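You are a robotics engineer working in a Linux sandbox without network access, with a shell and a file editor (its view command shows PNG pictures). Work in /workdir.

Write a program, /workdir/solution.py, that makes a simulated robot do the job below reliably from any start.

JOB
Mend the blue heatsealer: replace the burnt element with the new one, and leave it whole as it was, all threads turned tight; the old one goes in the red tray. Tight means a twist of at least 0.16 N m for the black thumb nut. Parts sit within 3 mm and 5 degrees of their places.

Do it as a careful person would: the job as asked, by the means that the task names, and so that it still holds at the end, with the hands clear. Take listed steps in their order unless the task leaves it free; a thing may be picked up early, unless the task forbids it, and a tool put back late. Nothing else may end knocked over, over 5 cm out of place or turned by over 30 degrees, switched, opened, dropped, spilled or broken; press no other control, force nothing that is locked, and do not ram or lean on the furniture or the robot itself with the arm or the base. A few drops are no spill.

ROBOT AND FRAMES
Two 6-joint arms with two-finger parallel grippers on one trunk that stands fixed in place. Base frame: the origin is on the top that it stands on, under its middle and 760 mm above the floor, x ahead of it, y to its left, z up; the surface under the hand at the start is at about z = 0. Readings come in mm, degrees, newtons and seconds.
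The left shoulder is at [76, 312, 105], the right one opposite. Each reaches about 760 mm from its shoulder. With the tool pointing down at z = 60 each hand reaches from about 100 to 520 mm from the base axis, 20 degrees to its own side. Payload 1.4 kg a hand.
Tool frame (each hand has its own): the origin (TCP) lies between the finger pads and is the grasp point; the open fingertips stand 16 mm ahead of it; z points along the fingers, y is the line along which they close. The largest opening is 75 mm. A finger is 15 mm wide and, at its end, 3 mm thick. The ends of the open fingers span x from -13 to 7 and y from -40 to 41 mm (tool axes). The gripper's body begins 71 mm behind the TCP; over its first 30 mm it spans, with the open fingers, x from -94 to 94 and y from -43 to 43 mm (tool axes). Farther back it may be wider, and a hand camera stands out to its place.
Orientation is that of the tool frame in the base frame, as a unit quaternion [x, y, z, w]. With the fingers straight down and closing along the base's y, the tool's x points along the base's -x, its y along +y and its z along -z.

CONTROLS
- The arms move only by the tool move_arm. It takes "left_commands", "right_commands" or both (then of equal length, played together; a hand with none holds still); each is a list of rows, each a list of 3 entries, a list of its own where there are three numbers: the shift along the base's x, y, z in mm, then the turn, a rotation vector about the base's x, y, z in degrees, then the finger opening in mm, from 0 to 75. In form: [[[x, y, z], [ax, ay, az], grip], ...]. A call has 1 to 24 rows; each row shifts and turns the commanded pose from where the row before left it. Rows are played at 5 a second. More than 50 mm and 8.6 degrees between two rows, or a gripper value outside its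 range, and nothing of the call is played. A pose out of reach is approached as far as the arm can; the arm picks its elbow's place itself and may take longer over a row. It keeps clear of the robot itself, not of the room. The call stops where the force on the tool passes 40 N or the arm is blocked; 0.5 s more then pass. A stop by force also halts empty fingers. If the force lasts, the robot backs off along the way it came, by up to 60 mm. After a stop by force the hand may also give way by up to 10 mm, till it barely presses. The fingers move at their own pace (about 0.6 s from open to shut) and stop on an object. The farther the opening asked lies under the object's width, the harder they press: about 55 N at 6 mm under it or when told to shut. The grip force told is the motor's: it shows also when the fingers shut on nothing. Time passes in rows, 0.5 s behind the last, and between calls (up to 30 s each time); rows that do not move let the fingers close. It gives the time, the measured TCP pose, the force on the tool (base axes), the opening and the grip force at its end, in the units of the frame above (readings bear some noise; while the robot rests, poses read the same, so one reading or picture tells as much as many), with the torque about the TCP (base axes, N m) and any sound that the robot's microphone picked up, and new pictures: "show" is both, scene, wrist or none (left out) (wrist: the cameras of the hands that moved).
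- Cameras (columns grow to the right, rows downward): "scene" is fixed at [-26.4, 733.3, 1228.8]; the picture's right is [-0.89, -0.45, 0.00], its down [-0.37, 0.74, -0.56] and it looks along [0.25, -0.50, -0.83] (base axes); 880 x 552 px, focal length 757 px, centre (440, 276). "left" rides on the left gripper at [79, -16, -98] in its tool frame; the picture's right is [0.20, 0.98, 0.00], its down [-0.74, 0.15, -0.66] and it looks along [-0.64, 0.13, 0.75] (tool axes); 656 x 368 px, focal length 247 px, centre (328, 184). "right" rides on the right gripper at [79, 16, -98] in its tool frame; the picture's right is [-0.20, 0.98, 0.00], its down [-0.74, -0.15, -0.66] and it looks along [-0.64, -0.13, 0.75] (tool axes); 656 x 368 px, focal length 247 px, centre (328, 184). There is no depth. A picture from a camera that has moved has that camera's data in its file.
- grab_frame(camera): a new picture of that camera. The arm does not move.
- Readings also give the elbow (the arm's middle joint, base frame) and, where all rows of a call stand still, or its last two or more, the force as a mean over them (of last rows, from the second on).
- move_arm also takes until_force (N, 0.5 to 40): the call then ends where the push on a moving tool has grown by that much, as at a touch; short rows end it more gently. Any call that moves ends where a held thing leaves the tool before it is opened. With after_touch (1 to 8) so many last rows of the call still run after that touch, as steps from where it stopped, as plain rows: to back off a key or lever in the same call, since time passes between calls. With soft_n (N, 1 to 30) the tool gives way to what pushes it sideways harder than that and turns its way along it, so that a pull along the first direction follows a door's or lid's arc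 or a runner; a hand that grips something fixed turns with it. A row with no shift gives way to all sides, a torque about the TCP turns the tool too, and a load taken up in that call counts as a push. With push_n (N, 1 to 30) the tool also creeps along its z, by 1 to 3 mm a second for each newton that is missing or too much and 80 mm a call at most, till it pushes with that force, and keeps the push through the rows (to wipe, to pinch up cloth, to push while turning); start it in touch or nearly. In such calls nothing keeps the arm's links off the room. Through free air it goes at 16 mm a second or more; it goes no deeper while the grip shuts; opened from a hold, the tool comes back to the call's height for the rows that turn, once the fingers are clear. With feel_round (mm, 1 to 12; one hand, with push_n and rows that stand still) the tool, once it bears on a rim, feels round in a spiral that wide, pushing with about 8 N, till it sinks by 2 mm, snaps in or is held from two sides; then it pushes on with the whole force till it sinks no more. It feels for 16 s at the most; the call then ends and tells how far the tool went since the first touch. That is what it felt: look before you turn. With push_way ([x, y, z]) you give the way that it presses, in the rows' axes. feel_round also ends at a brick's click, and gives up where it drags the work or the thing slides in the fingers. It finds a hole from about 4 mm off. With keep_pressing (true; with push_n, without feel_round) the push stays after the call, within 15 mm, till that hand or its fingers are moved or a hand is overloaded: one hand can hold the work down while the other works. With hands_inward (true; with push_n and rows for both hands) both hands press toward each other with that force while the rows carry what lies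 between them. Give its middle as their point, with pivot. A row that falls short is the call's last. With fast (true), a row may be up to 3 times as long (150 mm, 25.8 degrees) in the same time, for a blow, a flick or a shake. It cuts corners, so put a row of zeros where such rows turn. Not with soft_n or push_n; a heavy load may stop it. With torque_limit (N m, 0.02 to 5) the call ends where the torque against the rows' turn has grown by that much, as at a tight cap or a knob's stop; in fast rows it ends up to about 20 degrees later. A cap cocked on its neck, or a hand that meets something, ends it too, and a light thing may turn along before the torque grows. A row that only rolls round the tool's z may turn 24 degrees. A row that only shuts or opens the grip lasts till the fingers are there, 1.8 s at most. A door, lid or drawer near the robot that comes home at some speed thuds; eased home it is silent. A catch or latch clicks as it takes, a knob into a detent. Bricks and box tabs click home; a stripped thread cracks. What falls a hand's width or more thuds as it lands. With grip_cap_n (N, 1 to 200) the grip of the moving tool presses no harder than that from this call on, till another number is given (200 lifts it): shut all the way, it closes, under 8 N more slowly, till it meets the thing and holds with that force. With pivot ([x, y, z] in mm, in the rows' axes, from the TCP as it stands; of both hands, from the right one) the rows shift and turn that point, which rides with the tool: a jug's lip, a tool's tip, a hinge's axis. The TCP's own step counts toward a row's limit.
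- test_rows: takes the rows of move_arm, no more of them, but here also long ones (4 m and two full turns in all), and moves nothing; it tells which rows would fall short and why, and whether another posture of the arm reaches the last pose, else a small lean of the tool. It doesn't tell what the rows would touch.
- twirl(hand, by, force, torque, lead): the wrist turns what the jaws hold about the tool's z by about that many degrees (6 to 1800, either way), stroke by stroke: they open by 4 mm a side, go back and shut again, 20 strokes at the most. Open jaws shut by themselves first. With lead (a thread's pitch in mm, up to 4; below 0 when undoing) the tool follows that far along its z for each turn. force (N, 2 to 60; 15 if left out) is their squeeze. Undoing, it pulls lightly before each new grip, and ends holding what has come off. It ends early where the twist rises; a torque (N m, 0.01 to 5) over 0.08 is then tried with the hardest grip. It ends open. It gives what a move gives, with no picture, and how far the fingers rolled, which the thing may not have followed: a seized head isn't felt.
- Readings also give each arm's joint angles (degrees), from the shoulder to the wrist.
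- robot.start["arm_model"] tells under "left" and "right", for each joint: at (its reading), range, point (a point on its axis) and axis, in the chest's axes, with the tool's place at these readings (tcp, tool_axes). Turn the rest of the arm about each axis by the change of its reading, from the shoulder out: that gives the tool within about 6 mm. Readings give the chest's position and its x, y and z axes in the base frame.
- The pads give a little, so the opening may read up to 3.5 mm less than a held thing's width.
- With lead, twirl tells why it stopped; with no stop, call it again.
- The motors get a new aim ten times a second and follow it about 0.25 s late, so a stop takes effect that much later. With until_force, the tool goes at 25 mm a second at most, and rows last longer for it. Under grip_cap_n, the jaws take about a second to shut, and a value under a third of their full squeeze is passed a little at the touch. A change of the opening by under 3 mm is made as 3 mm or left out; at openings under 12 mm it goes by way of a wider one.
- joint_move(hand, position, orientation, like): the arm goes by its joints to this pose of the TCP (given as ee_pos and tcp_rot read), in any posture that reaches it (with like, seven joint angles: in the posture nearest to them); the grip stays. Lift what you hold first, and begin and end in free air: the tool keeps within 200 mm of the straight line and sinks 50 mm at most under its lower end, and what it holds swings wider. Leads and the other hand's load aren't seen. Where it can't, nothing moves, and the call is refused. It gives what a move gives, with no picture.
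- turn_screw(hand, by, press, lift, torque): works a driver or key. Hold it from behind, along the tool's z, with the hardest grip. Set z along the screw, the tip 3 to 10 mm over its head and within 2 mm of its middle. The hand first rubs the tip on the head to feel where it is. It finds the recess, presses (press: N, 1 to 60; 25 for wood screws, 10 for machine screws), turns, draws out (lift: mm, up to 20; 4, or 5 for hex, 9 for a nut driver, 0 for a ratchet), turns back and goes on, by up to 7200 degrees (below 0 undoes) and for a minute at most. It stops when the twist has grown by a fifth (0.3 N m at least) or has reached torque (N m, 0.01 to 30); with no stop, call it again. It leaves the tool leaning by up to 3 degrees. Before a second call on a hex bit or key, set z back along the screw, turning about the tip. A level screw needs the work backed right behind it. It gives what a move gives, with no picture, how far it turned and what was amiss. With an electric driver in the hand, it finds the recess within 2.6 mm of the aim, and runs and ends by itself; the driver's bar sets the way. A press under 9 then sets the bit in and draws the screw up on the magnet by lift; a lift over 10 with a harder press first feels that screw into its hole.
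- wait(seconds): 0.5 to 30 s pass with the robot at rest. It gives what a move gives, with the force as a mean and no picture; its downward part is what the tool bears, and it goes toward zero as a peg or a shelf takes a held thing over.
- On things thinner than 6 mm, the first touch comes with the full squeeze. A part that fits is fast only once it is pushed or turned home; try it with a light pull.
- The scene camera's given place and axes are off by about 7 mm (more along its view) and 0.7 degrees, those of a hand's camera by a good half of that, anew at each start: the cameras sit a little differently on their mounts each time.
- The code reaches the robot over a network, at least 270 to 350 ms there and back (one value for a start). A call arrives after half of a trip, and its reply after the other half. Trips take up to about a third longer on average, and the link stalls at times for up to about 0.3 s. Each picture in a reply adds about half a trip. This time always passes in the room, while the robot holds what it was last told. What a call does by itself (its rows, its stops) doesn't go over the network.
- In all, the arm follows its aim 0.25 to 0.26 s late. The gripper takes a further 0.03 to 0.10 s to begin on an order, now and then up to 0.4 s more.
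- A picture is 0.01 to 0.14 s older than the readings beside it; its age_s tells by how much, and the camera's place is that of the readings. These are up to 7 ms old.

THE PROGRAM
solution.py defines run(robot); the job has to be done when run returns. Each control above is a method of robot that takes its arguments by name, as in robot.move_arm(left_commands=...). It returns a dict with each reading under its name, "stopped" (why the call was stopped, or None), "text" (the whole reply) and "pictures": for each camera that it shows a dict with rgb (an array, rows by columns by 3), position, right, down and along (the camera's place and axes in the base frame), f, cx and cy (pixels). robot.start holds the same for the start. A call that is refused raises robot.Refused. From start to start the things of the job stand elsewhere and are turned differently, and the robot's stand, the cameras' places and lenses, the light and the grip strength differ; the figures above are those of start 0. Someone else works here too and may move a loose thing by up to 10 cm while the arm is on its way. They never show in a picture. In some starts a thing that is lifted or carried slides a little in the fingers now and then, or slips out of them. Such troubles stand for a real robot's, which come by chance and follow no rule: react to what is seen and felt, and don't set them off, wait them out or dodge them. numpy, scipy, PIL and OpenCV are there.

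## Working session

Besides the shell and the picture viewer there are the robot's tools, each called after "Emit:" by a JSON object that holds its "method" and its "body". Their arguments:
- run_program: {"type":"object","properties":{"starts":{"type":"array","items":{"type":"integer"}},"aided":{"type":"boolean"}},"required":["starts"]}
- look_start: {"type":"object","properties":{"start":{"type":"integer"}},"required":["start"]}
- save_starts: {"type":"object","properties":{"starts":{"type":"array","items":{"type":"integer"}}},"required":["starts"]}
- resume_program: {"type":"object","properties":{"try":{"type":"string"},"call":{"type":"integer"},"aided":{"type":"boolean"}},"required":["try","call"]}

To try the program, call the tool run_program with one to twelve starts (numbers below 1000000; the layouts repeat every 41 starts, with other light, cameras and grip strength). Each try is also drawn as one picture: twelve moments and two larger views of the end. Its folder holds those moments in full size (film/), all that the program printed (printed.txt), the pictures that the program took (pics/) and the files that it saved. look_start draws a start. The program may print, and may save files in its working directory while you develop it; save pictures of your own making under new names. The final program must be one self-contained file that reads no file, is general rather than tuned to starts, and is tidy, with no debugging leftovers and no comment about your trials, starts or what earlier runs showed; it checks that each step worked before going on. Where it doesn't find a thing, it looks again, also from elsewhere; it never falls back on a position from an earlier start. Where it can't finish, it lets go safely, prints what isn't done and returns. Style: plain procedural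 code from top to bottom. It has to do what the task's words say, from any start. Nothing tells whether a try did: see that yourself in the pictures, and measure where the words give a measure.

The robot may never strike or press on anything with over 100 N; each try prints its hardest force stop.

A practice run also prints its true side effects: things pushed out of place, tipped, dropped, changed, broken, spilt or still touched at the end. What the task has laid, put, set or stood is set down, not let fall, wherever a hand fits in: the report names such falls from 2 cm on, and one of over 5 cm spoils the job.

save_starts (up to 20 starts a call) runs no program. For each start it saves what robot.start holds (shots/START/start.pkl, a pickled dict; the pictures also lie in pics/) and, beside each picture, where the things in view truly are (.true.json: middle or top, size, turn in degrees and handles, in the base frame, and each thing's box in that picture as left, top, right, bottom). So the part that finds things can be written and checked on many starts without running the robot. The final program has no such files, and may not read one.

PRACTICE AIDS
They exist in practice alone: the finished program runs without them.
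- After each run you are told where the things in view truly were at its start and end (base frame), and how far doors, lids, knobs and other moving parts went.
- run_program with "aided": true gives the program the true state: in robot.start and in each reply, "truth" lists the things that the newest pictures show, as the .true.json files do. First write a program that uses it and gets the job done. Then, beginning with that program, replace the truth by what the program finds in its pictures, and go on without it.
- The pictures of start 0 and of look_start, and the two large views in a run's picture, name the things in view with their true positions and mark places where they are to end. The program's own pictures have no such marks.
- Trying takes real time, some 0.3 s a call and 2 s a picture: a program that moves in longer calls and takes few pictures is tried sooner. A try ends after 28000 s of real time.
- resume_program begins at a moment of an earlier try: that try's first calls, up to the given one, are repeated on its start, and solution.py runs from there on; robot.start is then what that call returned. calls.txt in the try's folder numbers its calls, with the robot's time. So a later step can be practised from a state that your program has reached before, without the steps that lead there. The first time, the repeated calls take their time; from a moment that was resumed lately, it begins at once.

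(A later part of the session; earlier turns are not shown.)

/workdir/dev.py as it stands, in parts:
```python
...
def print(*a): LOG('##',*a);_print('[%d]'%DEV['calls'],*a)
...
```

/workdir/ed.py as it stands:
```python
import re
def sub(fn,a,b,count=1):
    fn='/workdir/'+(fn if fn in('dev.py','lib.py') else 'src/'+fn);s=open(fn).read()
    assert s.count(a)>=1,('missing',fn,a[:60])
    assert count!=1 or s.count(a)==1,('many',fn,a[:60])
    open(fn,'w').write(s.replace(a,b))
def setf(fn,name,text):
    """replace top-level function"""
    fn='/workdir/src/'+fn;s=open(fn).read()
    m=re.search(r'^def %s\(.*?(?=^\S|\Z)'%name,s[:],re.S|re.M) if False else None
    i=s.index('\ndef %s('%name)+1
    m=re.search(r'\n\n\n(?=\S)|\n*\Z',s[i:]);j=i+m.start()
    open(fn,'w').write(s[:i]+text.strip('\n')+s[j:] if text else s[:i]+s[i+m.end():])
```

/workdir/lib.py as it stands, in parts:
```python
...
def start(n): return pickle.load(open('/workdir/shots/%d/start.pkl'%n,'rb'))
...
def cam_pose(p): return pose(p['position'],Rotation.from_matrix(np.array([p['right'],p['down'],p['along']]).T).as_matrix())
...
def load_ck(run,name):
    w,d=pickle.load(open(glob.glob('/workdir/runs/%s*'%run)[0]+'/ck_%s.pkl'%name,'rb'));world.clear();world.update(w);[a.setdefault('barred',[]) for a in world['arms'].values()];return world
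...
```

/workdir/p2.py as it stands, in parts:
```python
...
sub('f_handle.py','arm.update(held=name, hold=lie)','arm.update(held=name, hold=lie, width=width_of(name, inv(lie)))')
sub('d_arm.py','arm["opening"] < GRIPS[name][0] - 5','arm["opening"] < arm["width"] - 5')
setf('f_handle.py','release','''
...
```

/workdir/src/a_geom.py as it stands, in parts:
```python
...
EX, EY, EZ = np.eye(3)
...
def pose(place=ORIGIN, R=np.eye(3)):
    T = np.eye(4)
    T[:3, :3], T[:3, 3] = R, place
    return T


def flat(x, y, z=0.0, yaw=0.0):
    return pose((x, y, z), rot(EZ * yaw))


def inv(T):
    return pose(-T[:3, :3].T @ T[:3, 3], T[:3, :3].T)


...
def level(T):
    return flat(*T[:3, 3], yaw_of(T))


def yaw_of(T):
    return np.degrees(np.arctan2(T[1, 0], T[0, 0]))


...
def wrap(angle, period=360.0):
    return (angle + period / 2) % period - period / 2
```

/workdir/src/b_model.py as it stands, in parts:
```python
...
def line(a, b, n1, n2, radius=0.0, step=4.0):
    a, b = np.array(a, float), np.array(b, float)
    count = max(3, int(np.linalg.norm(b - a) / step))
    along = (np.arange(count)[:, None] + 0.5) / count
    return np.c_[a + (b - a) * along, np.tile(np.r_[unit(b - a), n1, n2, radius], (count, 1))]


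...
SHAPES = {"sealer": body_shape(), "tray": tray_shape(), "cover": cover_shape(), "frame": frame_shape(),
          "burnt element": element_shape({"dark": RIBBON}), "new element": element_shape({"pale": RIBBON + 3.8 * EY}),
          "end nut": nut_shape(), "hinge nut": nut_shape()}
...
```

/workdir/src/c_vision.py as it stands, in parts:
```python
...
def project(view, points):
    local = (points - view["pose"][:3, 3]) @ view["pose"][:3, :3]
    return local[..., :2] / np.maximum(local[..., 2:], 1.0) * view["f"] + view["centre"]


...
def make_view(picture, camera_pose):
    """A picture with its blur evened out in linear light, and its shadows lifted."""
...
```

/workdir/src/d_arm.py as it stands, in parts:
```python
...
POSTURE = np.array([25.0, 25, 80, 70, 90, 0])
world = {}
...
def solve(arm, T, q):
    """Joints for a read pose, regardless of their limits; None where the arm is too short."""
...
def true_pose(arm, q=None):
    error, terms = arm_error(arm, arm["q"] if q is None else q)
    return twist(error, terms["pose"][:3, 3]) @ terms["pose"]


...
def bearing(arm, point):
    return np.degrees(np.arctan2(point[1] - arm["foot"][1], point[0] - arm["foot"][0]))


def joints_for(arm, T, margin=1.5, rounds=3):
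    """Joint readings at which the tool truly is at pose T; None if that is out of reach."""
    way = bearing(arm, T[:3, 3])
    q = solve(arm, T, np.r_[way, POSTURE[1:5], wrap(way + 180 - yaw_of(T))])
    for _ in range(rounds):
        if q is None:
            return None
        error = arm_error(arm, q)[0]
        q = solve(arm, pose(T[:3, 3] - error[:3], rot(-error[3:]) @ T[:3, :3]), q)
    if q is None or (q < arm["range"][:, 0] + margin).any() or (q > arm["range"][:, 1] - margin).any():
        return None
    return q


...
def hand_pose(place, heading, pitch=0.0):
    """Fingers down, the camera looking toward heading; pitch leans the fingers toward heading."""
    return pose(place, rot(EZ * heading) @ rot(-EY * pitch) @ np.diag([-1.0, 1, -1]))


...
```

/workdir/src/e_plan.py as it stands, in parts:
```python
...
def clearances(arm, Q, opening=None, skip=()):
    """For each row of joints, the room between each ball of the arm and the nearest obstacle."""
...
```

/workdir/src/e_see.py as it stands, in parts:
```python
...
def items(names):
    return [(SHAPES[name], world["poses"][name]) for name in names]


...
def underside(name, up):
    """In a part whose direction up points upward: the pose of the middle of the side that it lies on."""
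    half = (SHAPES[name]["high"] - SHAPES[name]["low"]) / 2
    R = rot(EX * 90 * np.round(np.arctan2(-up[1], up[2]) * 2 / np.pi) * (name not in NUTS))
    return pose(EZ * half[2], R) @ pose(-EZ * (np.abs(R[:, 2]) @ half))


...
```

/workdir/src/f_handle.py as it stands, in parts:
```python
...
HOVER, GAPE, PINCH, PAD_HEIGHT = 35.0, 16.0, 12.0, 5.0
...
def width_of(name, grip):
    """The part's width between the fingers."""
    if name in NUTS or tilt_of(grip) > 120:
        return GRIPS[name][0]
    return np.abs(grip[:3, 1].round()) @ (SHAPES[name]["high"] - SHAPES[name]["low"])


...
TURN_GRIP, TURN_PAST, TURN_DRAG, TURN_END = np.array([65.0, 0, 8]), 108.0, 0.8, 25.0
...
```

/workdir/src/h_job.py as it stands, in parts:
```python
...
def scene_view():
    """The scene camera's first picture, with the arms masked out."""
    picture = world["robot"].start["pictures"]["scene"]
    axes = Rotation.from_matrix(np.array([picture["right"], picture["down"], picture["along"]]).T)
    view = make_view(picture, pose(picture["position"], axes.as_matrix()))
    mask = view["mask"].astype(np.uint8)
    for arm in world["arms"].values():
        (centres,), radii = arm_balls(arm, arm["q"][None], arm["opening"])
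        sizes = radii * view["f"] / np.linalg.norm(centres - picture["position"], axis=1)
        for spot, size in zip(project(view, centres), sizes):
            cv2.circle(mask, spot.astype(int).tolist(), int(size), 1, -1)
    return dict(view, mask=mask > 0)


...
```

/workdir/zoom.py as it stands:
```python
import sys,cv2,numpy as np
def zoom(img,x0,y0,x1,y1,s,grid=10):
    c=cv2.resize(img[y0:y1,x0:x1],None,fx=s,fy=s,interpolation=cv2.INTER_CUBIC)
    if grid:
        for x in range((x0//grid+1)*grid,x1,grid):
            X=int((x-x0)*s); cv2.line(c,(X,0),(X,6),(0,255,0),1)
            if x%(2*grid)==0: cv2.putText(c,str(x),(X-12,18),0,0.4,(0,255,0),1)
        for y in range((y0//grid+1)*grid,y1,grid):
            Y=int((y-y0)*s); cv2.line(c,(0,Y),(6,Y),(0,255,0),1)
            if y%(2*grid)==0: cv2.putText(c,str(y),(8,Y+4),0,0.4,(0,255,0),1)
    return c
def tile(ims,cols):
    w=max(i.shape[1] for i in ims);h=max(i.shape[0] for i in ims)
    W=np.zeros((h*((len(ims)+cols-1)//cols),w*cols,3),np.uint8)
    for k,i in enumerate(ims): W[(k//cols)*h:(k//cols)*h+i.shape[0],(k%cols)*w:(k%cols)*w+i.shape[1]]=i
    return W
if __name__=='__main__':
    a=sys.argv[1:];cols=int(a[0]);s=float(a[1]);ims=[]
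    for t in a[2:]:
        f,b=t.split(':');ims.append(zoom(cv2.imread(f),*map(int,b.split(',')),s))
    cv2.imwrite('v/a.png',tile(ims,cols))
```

View /workdir/v/a.png

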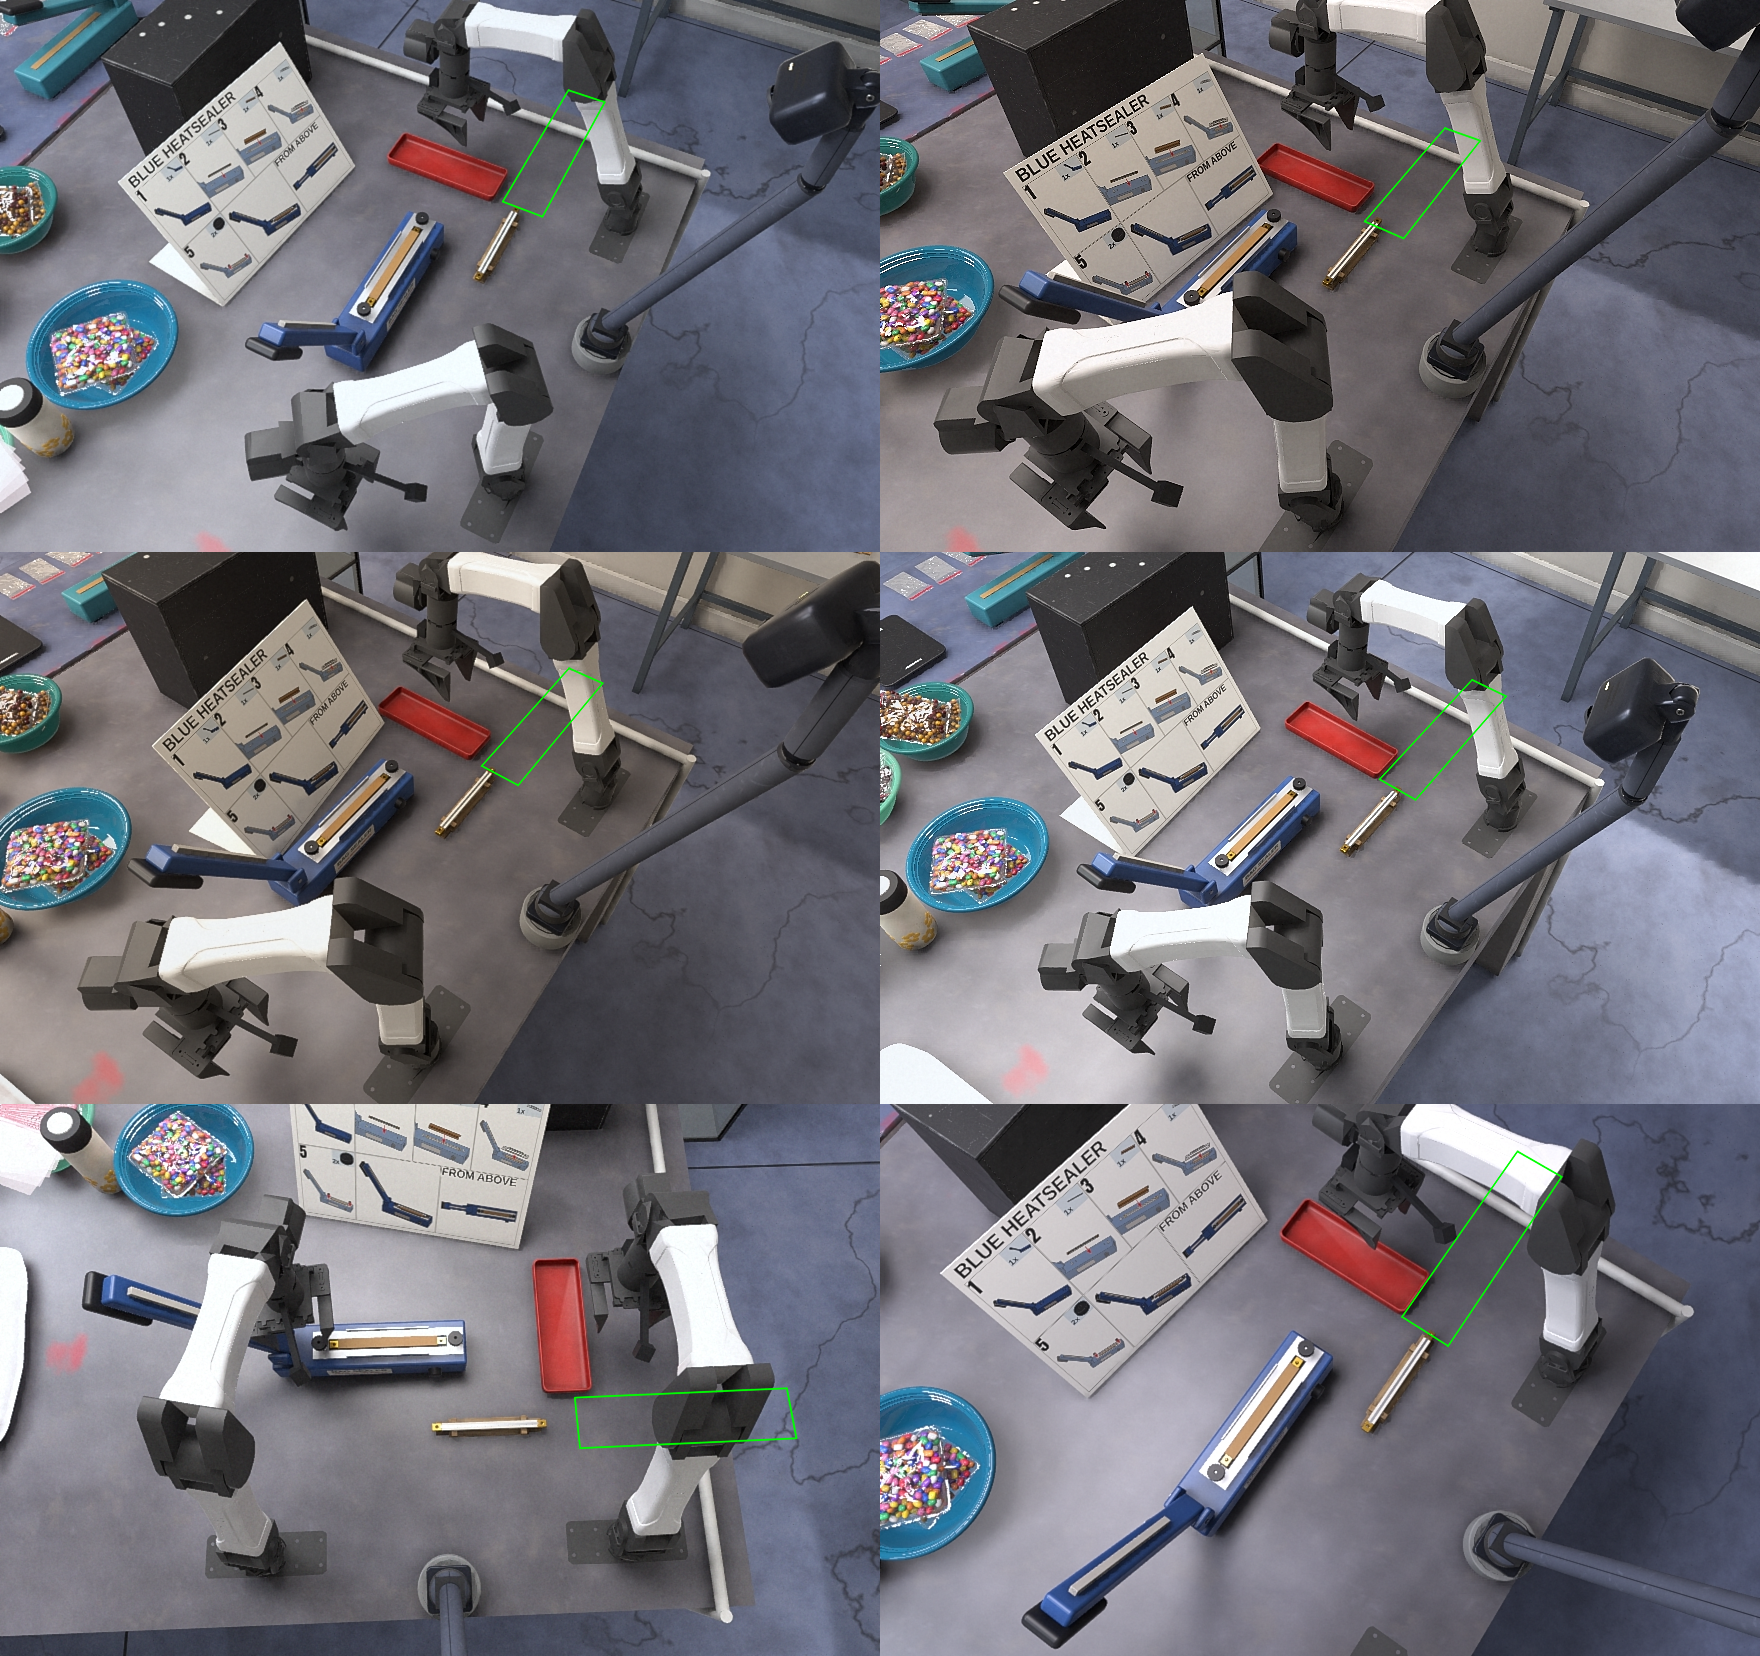

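```bash
cd /workdir && cat > t46.py <<'EOF'
from lib import *
ims=[]
ns=sorted(int(d) for d in os.listdir('shots'))
# rectified top views of the right side of the table
for n in ns[:40:2]:
    p=start(n)['pictures']['scene'];v=make_view(p,cam_pose(p))
    Y,X=np.meshgrid(np.arange(-250,-600,-1.5),np.arange(700,-50,-1.5))
    u=project(v,np.stack([X,Y,0*X+10],-1)).astype(np.float32)
    im=cv2.remap(v['rgb'][...,::-1].copy(),u[...,0],u[...,1],cv2.INTER_LINEAR)
    for y in(-400,-450,-500): cv2.line(im,(int((-250-y)/1.5),0),(int((-250-y)/1.5),500),(0,255,0),1)
    cv2.putText(im,str(n),(5,20),0,.7,(0,255,0),2);ims.append(im)
cv2.imwrite('v/a.png',tile(ims,7))
EOF
python t46.py; cat > t47.py <<'EOF'
from lib import *
def why(arm,name,T,first,turn,xg):
    length = xg + SHAPES[name]["high"][0]
    angles = np.r_[0:TURN_PAST:12, TURN_PAST:181:6]
    late = np.maximum(angles, TURN_PAST)
    along = length * (1 + np.cos(np.radians(late))) + TURN_DRAG * (180 - late) - xg
    along += (xg - along[0]) * np.maximum(1 - angles / TURN_PAST, 0)
    heights = 8 + length * np.sin(np.radians(angles)) + np.interp(angles, (0, 12, 80, TURN_PAST), (0, 9, 6, 0))
    base = level(T @ underside(name, -EZ)) @ flat(0, 0, 0, turn)
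    pitches = np.interp(angles, (0, TURN_PAST, 120, 168), (first, first + TURN_PAST, first + TURN_PAST, TURN_END))
    s=''
    for a,x,z,p in zip(angles,along,heights,pitches):
        q=joints_for(arm,base @ hand_pose((x,0,z), 0, p) @ pose(-11 * EZ),-99)
        if q is None: s+='R';continue
        bad=np.nonzero((q<arm['range'][:,0]+3)|(q>arm['range'][:,1]-3))[0]
        if len(bad): s+=str(bad[0]);continue
        r=clearances(arm,q[None],width_of(name,np.eye(4))+GAPE,[name])[0]
        s+='f' if r[:20].min()<-3 else 'c' if r[37]<8 else 'b' if r[20:].min()<8 else '.'
    return s
for run in sys.argv[1:]:
  for ck,name,xg in (('7','cover',74),('8','frame',65)):
    load_ck(run,ck);T=world['poses'][name];T=level(T)@inv(underside(name,-EZ))
    for hand in('right','left'):
        arm=world['arms'][hand];o=world['arms']['left' if hand=='right' else 'right'];keep=o['q'];o['q']=o['q']*0+np.array([-25 if hand=='left' else 55,25,80,70,90,0])
        turn=min((0,180),key=lambda t:abs(wrap(yaw_of(T)+t-(90 if hand=='right' else -90))))
        print(run,name,hand,[(p,why(arm,name,T,p,turn,xg)) for p in(-20,-10,0,10)]);o['q']=keep
EOF
python t47.py 037_start39 033_start13 033_start24 037_start131 032_start22 036_start8
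```

```text
037_start39 cover right [(-20, 'RRRRRbbbbbbbffffffffff'), (-10, 'RRRbbbbbbbbbffffffffff'), (0, 'RRbbbbbbb3333fffffffff'), (10, 'Rbbbbbbb33333fffffffff')]
037_start39 cover left [(-20, 'RR....................'), (-10, 'R........333..........'), (0, '.........3343.........'), (10, '........344443........')]
037_start39 frame right [(-20, 'RRRRRRbfbbbbbbffffbbbb'), (-10, 'RRRRbbbbbbbbbbffffbbbb'), (0, 'RRRbbbbbbb33bfffffbbbb'), (10, 'Rbbbbbbbb3333fffffbbbb')]
037_start39 frame left [(-20, 'RR....................'), (-10, 'R.........33..........'), (0, 'R........3343.........'), (10, '........34RRR3........')]
033_start13 cover right [(-20, 'RRR3bbbfffffffffffffff'), (-10, 'RRbbbbfffff3ffffffffff'), (0, 'Rbbbbffff3333fffffffff'), (10, '.bbbbfff333333ffffffff')]
033_start13 cover left [(-20, 'RRRRRRR...........RRRR'), (-10, 'RRRRRR...333......RRRR'), (0, 'RRRRR....3343.....RRRR'), (10, 'RRRR....344R43b...RRRR')]
033_start13 frame right [(-20, 'RRRRRfffffbbbbffffbbbb'), (-10, 'RRRffffffbbbbfffffbbbb'), (0, 'RRbffffffb33ffffffbbbb'), (10, 'ffbfffffb3333fffffbbbb')]
033_start13 frame left [(-20, 'RRRRRRRR..33.....RRRRR'), (-10, 'RRRRRRR..3333.....RRRR'), (0, 'RRRRRR...33333....RRRR'), (10, 'RRRRR...34RR43....RRRR')]
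033_start24 cover right [(-20, 'RRRRRbbbbbbbbbbbbbbbbb'), (-10, 'RRRRbbbbbbbbbbbbbbbbbb'), (0, 'RRRbbbbbb333bbbbbbbbbb'), (10, 'RRbbbbbbb3333bbbbbbbbb')]
033_start24 cover left [(-20, 'RRR...................'), (-10, 'RR.......3334.........'), (0, 'R.......344444bb......'), (10, 'R......334RR444bb.....')]
033_start24 frame right [(-20, 'RRRRRRbbbbbbbbbbbbbbbb'), (-10, 'RRRRRbbbbbbbbbbbbbbbbb'), (0, 'RRRRbbbbbbbbbbbbbbbbbb'), (10, 'RRRbbbbbb333bbbbbbbbbb')]
033_start24 frame left [(-20, 'RR.........3..........'), (-10, 'R........33445........'), (0, '........33RRR335......'), (10, '.......33RRRR333......')]
037_start131 cover right [(-20, 'Rbbfffffffffffffffffbb'), (-10, 'bbffffffff33ffffffffbb'), (0, 'bbfffffff3333fffffffbb'), (10, 'bfffffff333333ffffffbb')]
037_start131 cover left [(-20, 'RRRR..................'), (-10, 'RRR...................'), (0, 'RR.......3333.........'), (10, 'R.......33343.........')]
037_start131 frame right [(-20, 'RRbbbbbbbbfffffffffffb'), (-10, '.bbbbbbbbbbffffffffffb'), (0, '.bbbbbbbb333fffffffffb'), (10, 'bbbbbbbbb3333ffffffffb')]
037_start131 frame left [(-20, 'RR....................'), (-10, 'R..........b..........'), (0, '.........333b.........'), (10, '.........3333b........')]Traceback (most recent call last):
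  File "/workdir/t47.py", line 22, in <module>
    load_ck(run,ck);T=world['poses'][name];T=level(T)@inv(underside(name,-EZ))
    ~~~~~~~^^^^^^^^
  File "/workdir/lib.py", line 34, in load_ck
    w,d=pickle.load(open(glob.glob('/workdir/runs/%s*'%run)[0]+'/ck_%s.pkl'%name,'rb'));world.clear();world.update(w);[a.setdefault('barred',[]) for a in world['arms'].values()];return world
                    ~~~~^^^^^^^^^^^^^^^^^^^^^^^^^^^^^^^^^^^^^^^^^^^^^^^^^^^^^^^^^^^^^^
FileNotFoundError: [Errno 2] No such file or directory: '/workdir/runs/032_start22/ck_7.pkl'
```

View /workdir/v/a.png

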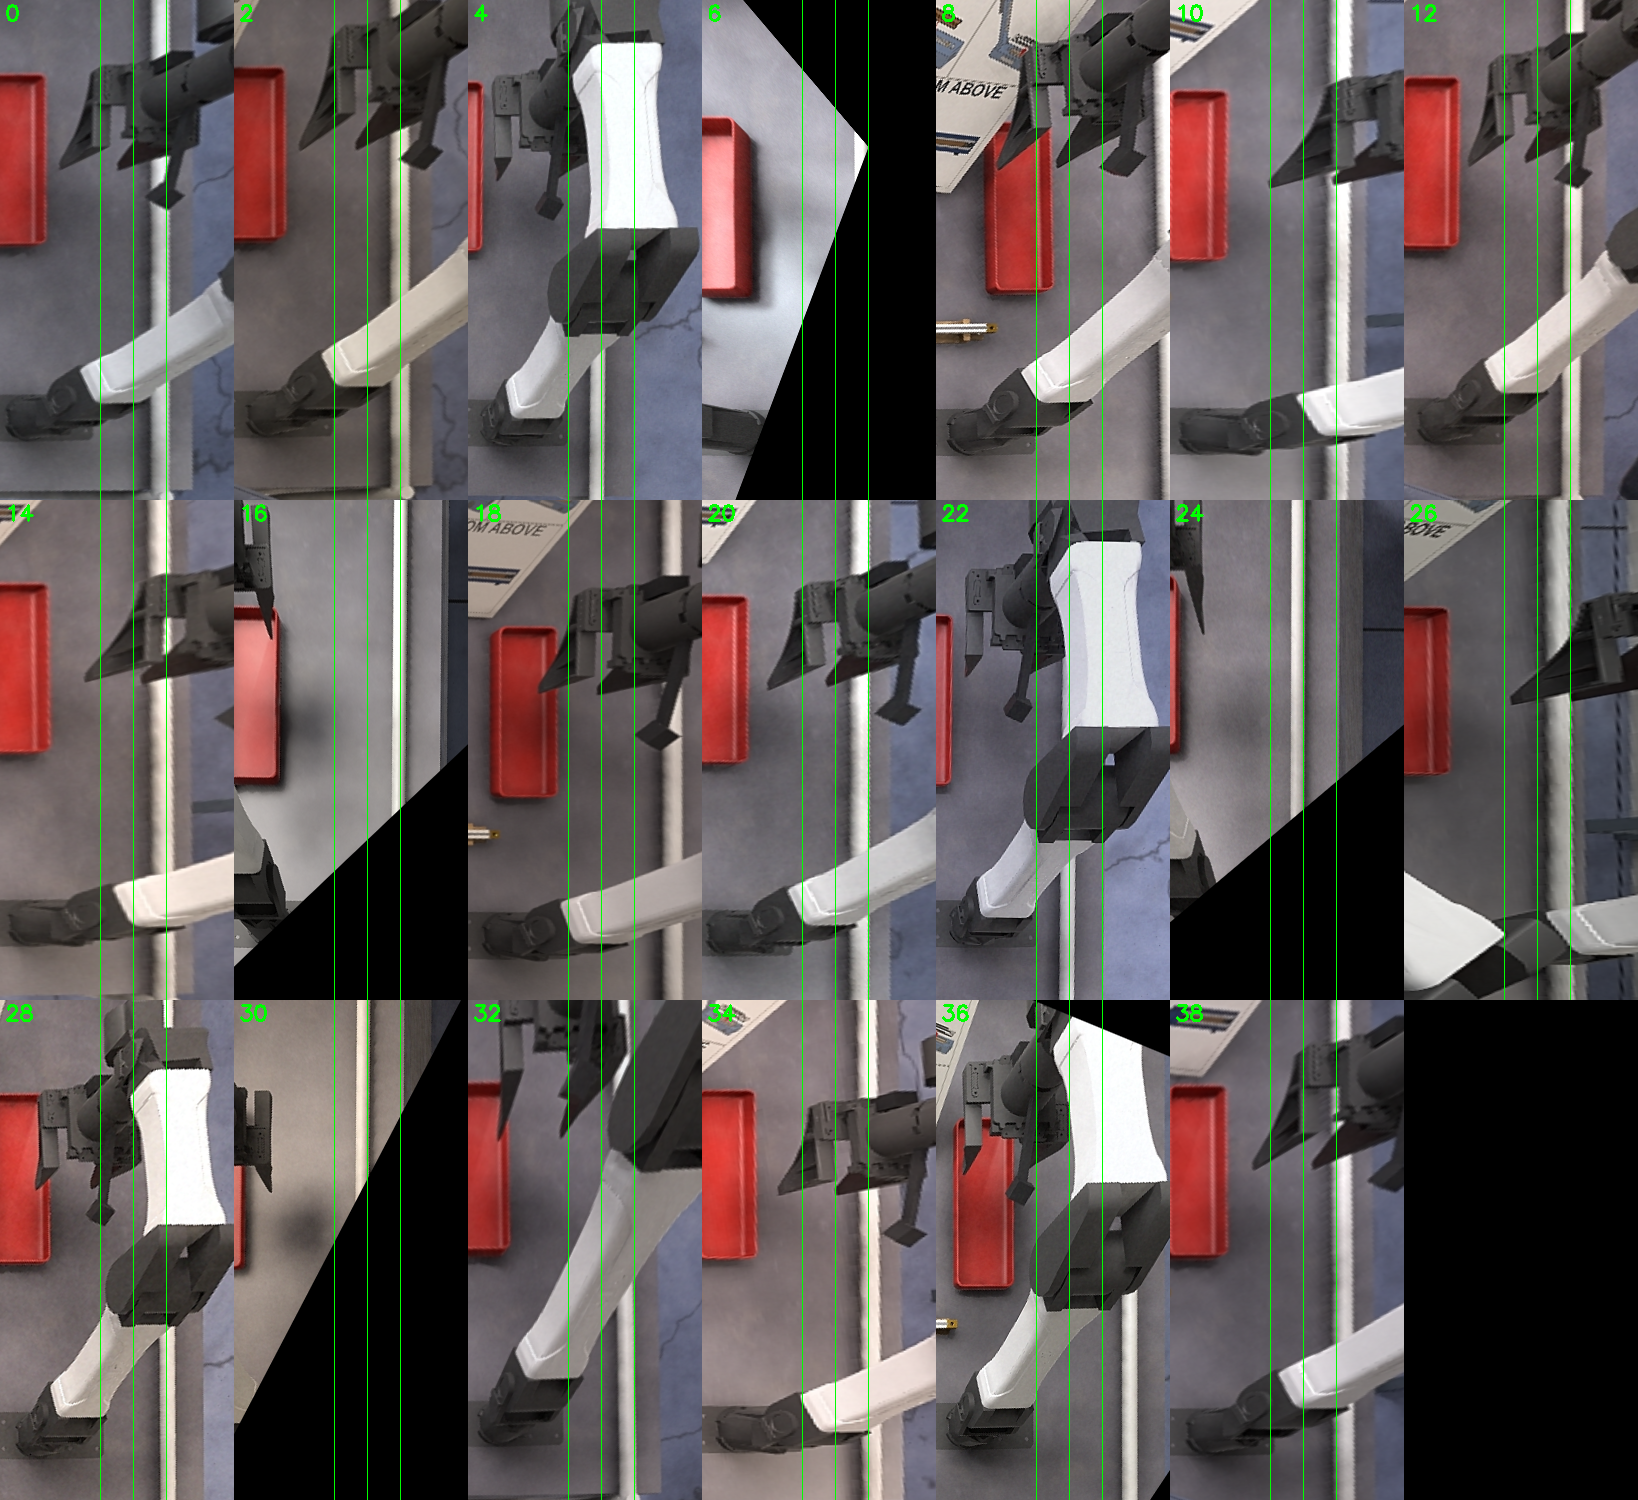

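```bash
cd /workdir && cat > t48.py <<'EOF'
from lib import *
load_ck('037_start39','7');print({k:T[:3,3].round().tolist() for k,T in world['poses'].items()})
for hand,head in(('right',90),('left',-90)):
    arm=world['arms'][hand];print(hand,arm['foot'],arm['q'],true_pose(arm)[:3,3])
    for y in (13,87,160):
      for p in(-20,0,20):
        q=joints_for(arm,hand_pose((313,y,18),head,p),-99)
        print(y,p,q,None if q is None else (lambda r:(r.argmin(),r.min()))(clearances(arm,q[None],56,['cover'])[0]))
EOF
python t48.py
```

```text
{'burnt element': [455.0, -261.0, 4.0], 'cover': [313.0, 87.0, -0.0], 'frame': [246.0, 140.0, 0.0], 'end nut': [404.0, -142.0, 0.0], 'hinge nut': [318.0, 232.0, 1.0], 'sealer': [414.0, 47.0, 0.0], 'new element': [413.0, 47.0, 60.0], 'tray': [455.0, -261.0, 0.0]}
right [  59.9 -300.1   64.1] [ 40.03  32.82  62.66  67.91  74.88 -47.17] [414.4    2.33 115.2 ]
13 -20 [ 60.93  53.68  55.32  84.88 100.01 -27.06] (np.int64(0), np.float64(3.4266767501831055))
13 0 [ 57.24  34.49  82.44  59.38  90.3  -31.96] (np.int64(0), np.float64(2.321695327758789))
13 20 [ 52.16  19.85 104.15  36.25  78.2  -35.07] (np.int64(10), np.float64(2.9867677688598633))
87 -20 None None
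87 0 [ 62.04  51.38  53.15  71.72  90.31 -27.14] (np.int64(0), np.float64(2.8512792587280273))
87 20 [ 58.31  32.14  85.75  40.98  79.91 -29.01] (np.int64(10), np.float64(3.707615852355957))
160 -20 None None
160 0 None None
160 20 [ 62.79  47.85  59.33  50.98  81.27 -24.62] (np.int64(10), np.float64(3.4471616744995117))
left [ 59.9 299.9  64.1] [-56.44  -3.67 101.17  71.6   90.26   1.2 ] [210.87 517.57 151.01]
13 -20 None None
13 0 [ 55.36  33.89  84.69  60.67  90.52 -33.02] (np.int64(36), np.float64(-3.600452762049592))
13 20 [ 49.88  19.66 105.39  38.73  77.49 -36.68] (np.int64(36), np.float64(-21.66962955972733))
87 -20 None None
87 0 [ 48.34  21.63 103.19  54.39  90.51 -40.01] (np.int64(36), np.float64(-22.439431590117668))
87 20 [ 40.93   9.53 118.22  38.17  75.3  -45.61] (np.int64(36), np.float64(-28.296687919910713))
160 -20 None None
160 0 [ 38.99  11.51 116.56  51.1   90.52 -49.35] (np.int64(36), np.float64(-16.858693415076914))
160 20 [ 29.07   1.74 126.7   40.92  72.94 -57.7 ] (np.int64(10), np.float64(2.5393056869506836))
```

```bash
cd /workdir && python - <<'EOF'
from ed import *
sub('d_arm.py','''    way = bearing(arm, T[:3, 3])
    q = solve(arm, T, np.r_[way, POSTURE[1:5], wrap(way + 180 - yaw_of(T))])
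''','''    way, sense = bearing(arm, T[:3, 3]), np.sign(arm["axes"][0, 2])
    heading = np.degrees(np.arctan2(-T[0, 1], T[1, 1]))
    q = solve(arm, T, np.r_[sense * way, POSTURE[1:5], sense * wrap(way - heading)])
''')
EOF
sed -i "s/np.array(\[-25 if hand=='left' else 55,/np.array([-25 if hand=='left' else -55,/" t47.py; python t48.py | tail -10; python t47.py 037_start39 033_start13 033_start24 037_start131 037_start104 037_start30; grep -n "POSTURE" src/*.py
```

```text
left [ 59.9 299.9  64.1] [-56.44  -3.67 101.17  71.6   90.26   1.2 ] [210.87 517.57 151.01]
13 -20 [ 59.33  52.43  59.3   84.94 100.91 -27.52] (np.int64(6), np.float64(0.13931655883789062))
13 0 [ 55.36  33.89  84.69  60.67  90.52 -33.02] (np.int64(36), np.float64(-3.600452762049592))
13 20 [ 49.88  19.66 105.39  38.73  77.49 -36.68] (np.int64(36), np.float64(-21.66962955972733))
87 -20 [ 53.69  36.7   86.71  72.09 102.5  -33.02] (np.int64(9), np.float64(1.9655895233154297))
87 0 [ 48.34  21.63 103.19  54.39  90.51 -40.01] (np.int64(36), np.float64(-22.439431590117668))
87 20 [ 40.93   9.53 118.22  38.17  75.3  -45.61] (np.int64(36), np.float64(-28.296687919910713))
160 -20 [ 46.22  24.9  105.19  63.68 104.45 -40.4 ] (np.int64(36), np.float64(-9.08023785739104))
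160 0 [ 38.99  11.51 116.56  51.1   90.52 -49.35] (np.int64(36), np.float64(-16.858693415076914))
160 20 [ 29.07   1.74 126.7   40.92  72.94 -57.7 ] (np.int64(10), np.float64(2.5393056869506836))
037_start39 cover right [(-20, 'RRRRR.................'), (-10, 'RRR...................'), (0, 'RR.......3333.........'), (10, 'R.......33333b........')]
037_start39 cover left [(-20, '3.....................'), (-10, '.........333..........'), (0, '.........3333.........'), (10, '........333333........')]
037_start39 frame right [(-20, 'RRRRRR................'), (-10, 'RRRR..................'), (0, 'RRR.......33..........'), (10, 'R........3333.........')]
037_start39 frame left [(-20, '......................'), (-10, '...........3..........'), (0, '.........3333.........'), (10, '........333333........')]
033_start13 cover right [(-20, 'RRR3..................'), (-10, 'RR.........3..........'), (0, 'R........3333.........'), (10, '........333333........')]
033_start13 cover left [(-20, '......................'), (-10, '.........333..........'), (0, '.........3333.........'), (10, '........333333b.......')]
033_start13 frame right [(-20, 'RRRRR.................'), (-10, 'RRR...................'), (0, 'RR........33..........'), (10, 'ff.......3333.........')]
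033_start13 frame left [(-20, '......................'), (-10, '.........b22..........'), (0, '.........2222.........'), (10, '........222222........')]
033_start24 cover right [(-20, 'RRRRR.................'), (-10, 'RRRR..................'), (0, 'RRR......333..........'), (10, 'RR.......3333b........')]
033_start24 cover left [(-20, '......................'), (-10, '.........3334.........'), (0, '........333334bb......'), (10, '........3333344bb.....')]
033_start24 frame right [(-20, 'RRRRRR................'), (-10, 'RRRRR.................'), (0, 'RRRR..................'), (10, 'RRR......333..........')]
033_start24 frame left [(-20, '...........4..........'), (-10, '..........3445........'), (0, '.........3334435......'), (10, '........333R4433......')]
037_start131 cover right [(-20, 'R.....................'), (-10, '..........33..........'), (0, '.........3333.........'), (10, '........333333........')]
037_start131 cover left [(-20, 'RR3...................'), (-10, 'R.....................'), (0, '.........3333.........'), (10, '........33333.........')]
037_start131 frame right [(-20, 'RR....................'), (-10, '......................'), (0, '.........333..........'), (10, '.........3333.........')]
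037_start131 frame left [(-20, '3.....................'), (-10, '...........b..........'), (0, '.........333b.........'), (10, '.........3333b........')]
037_start104 cover right [(-20, 'RRRRR.................'), (-10, 'RRRR..................'), (0, 'RRR......333..........'), (10, 'RR.......3333b........')]
037_start104 cover left [(-20, '......................'), (-10, '.........333..........'), (0, '.........3333.bb......'), (10, '........333344bbb.....')]
037_start104 frame right [(-20, 'RRRRRRR...............'), (-10, 'RRRRRR................'), (0, 'RRRR..................'), (10, 'RRR......333..........')]
037_start104 frame left [(-20, '......................'), (-10, '.........b23R33.......'), (0, '.........224R333......'), (10, '........222R43333.....')]
037_start30 cover right [(-20, 'RRRRR.................'), (-10, 'RRRR..................'), (0, 'RRR......333..........'), (10, 'RR......33333b........')]
037_start30 cover left [(-20, '......................'), (-10, '.........333..........'), (0, '........333334bb......'), (10, '........333334bbb.....')]
037_start30 frame right [(-20, 'RRRRRR................'), (-10, 'RRRRR.................'), (0, 'RRRR..................'), (10, 'RR.......3333.........')]
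037_start30 frame left [(-20, '......................'), (-10, '.........b3333........'), (0, '.........333433.......'), (10, '........333R4433......')]
src/d_arm.py:9:POSTURE = np.array([25.0, 25, 80, 70, 90, 0])
src/d_arm.py:41:    basis = np.c_[JOINT_ERROR * rates, foot, tool, 0.015 * rates * (q - POSTURE), 0.1 * rates * play]
src/d_arm.py:87:    q = solve(arm, T, np.r_[sense * way, POSTURE[1:5], sense * wrap(way - heading)])
```

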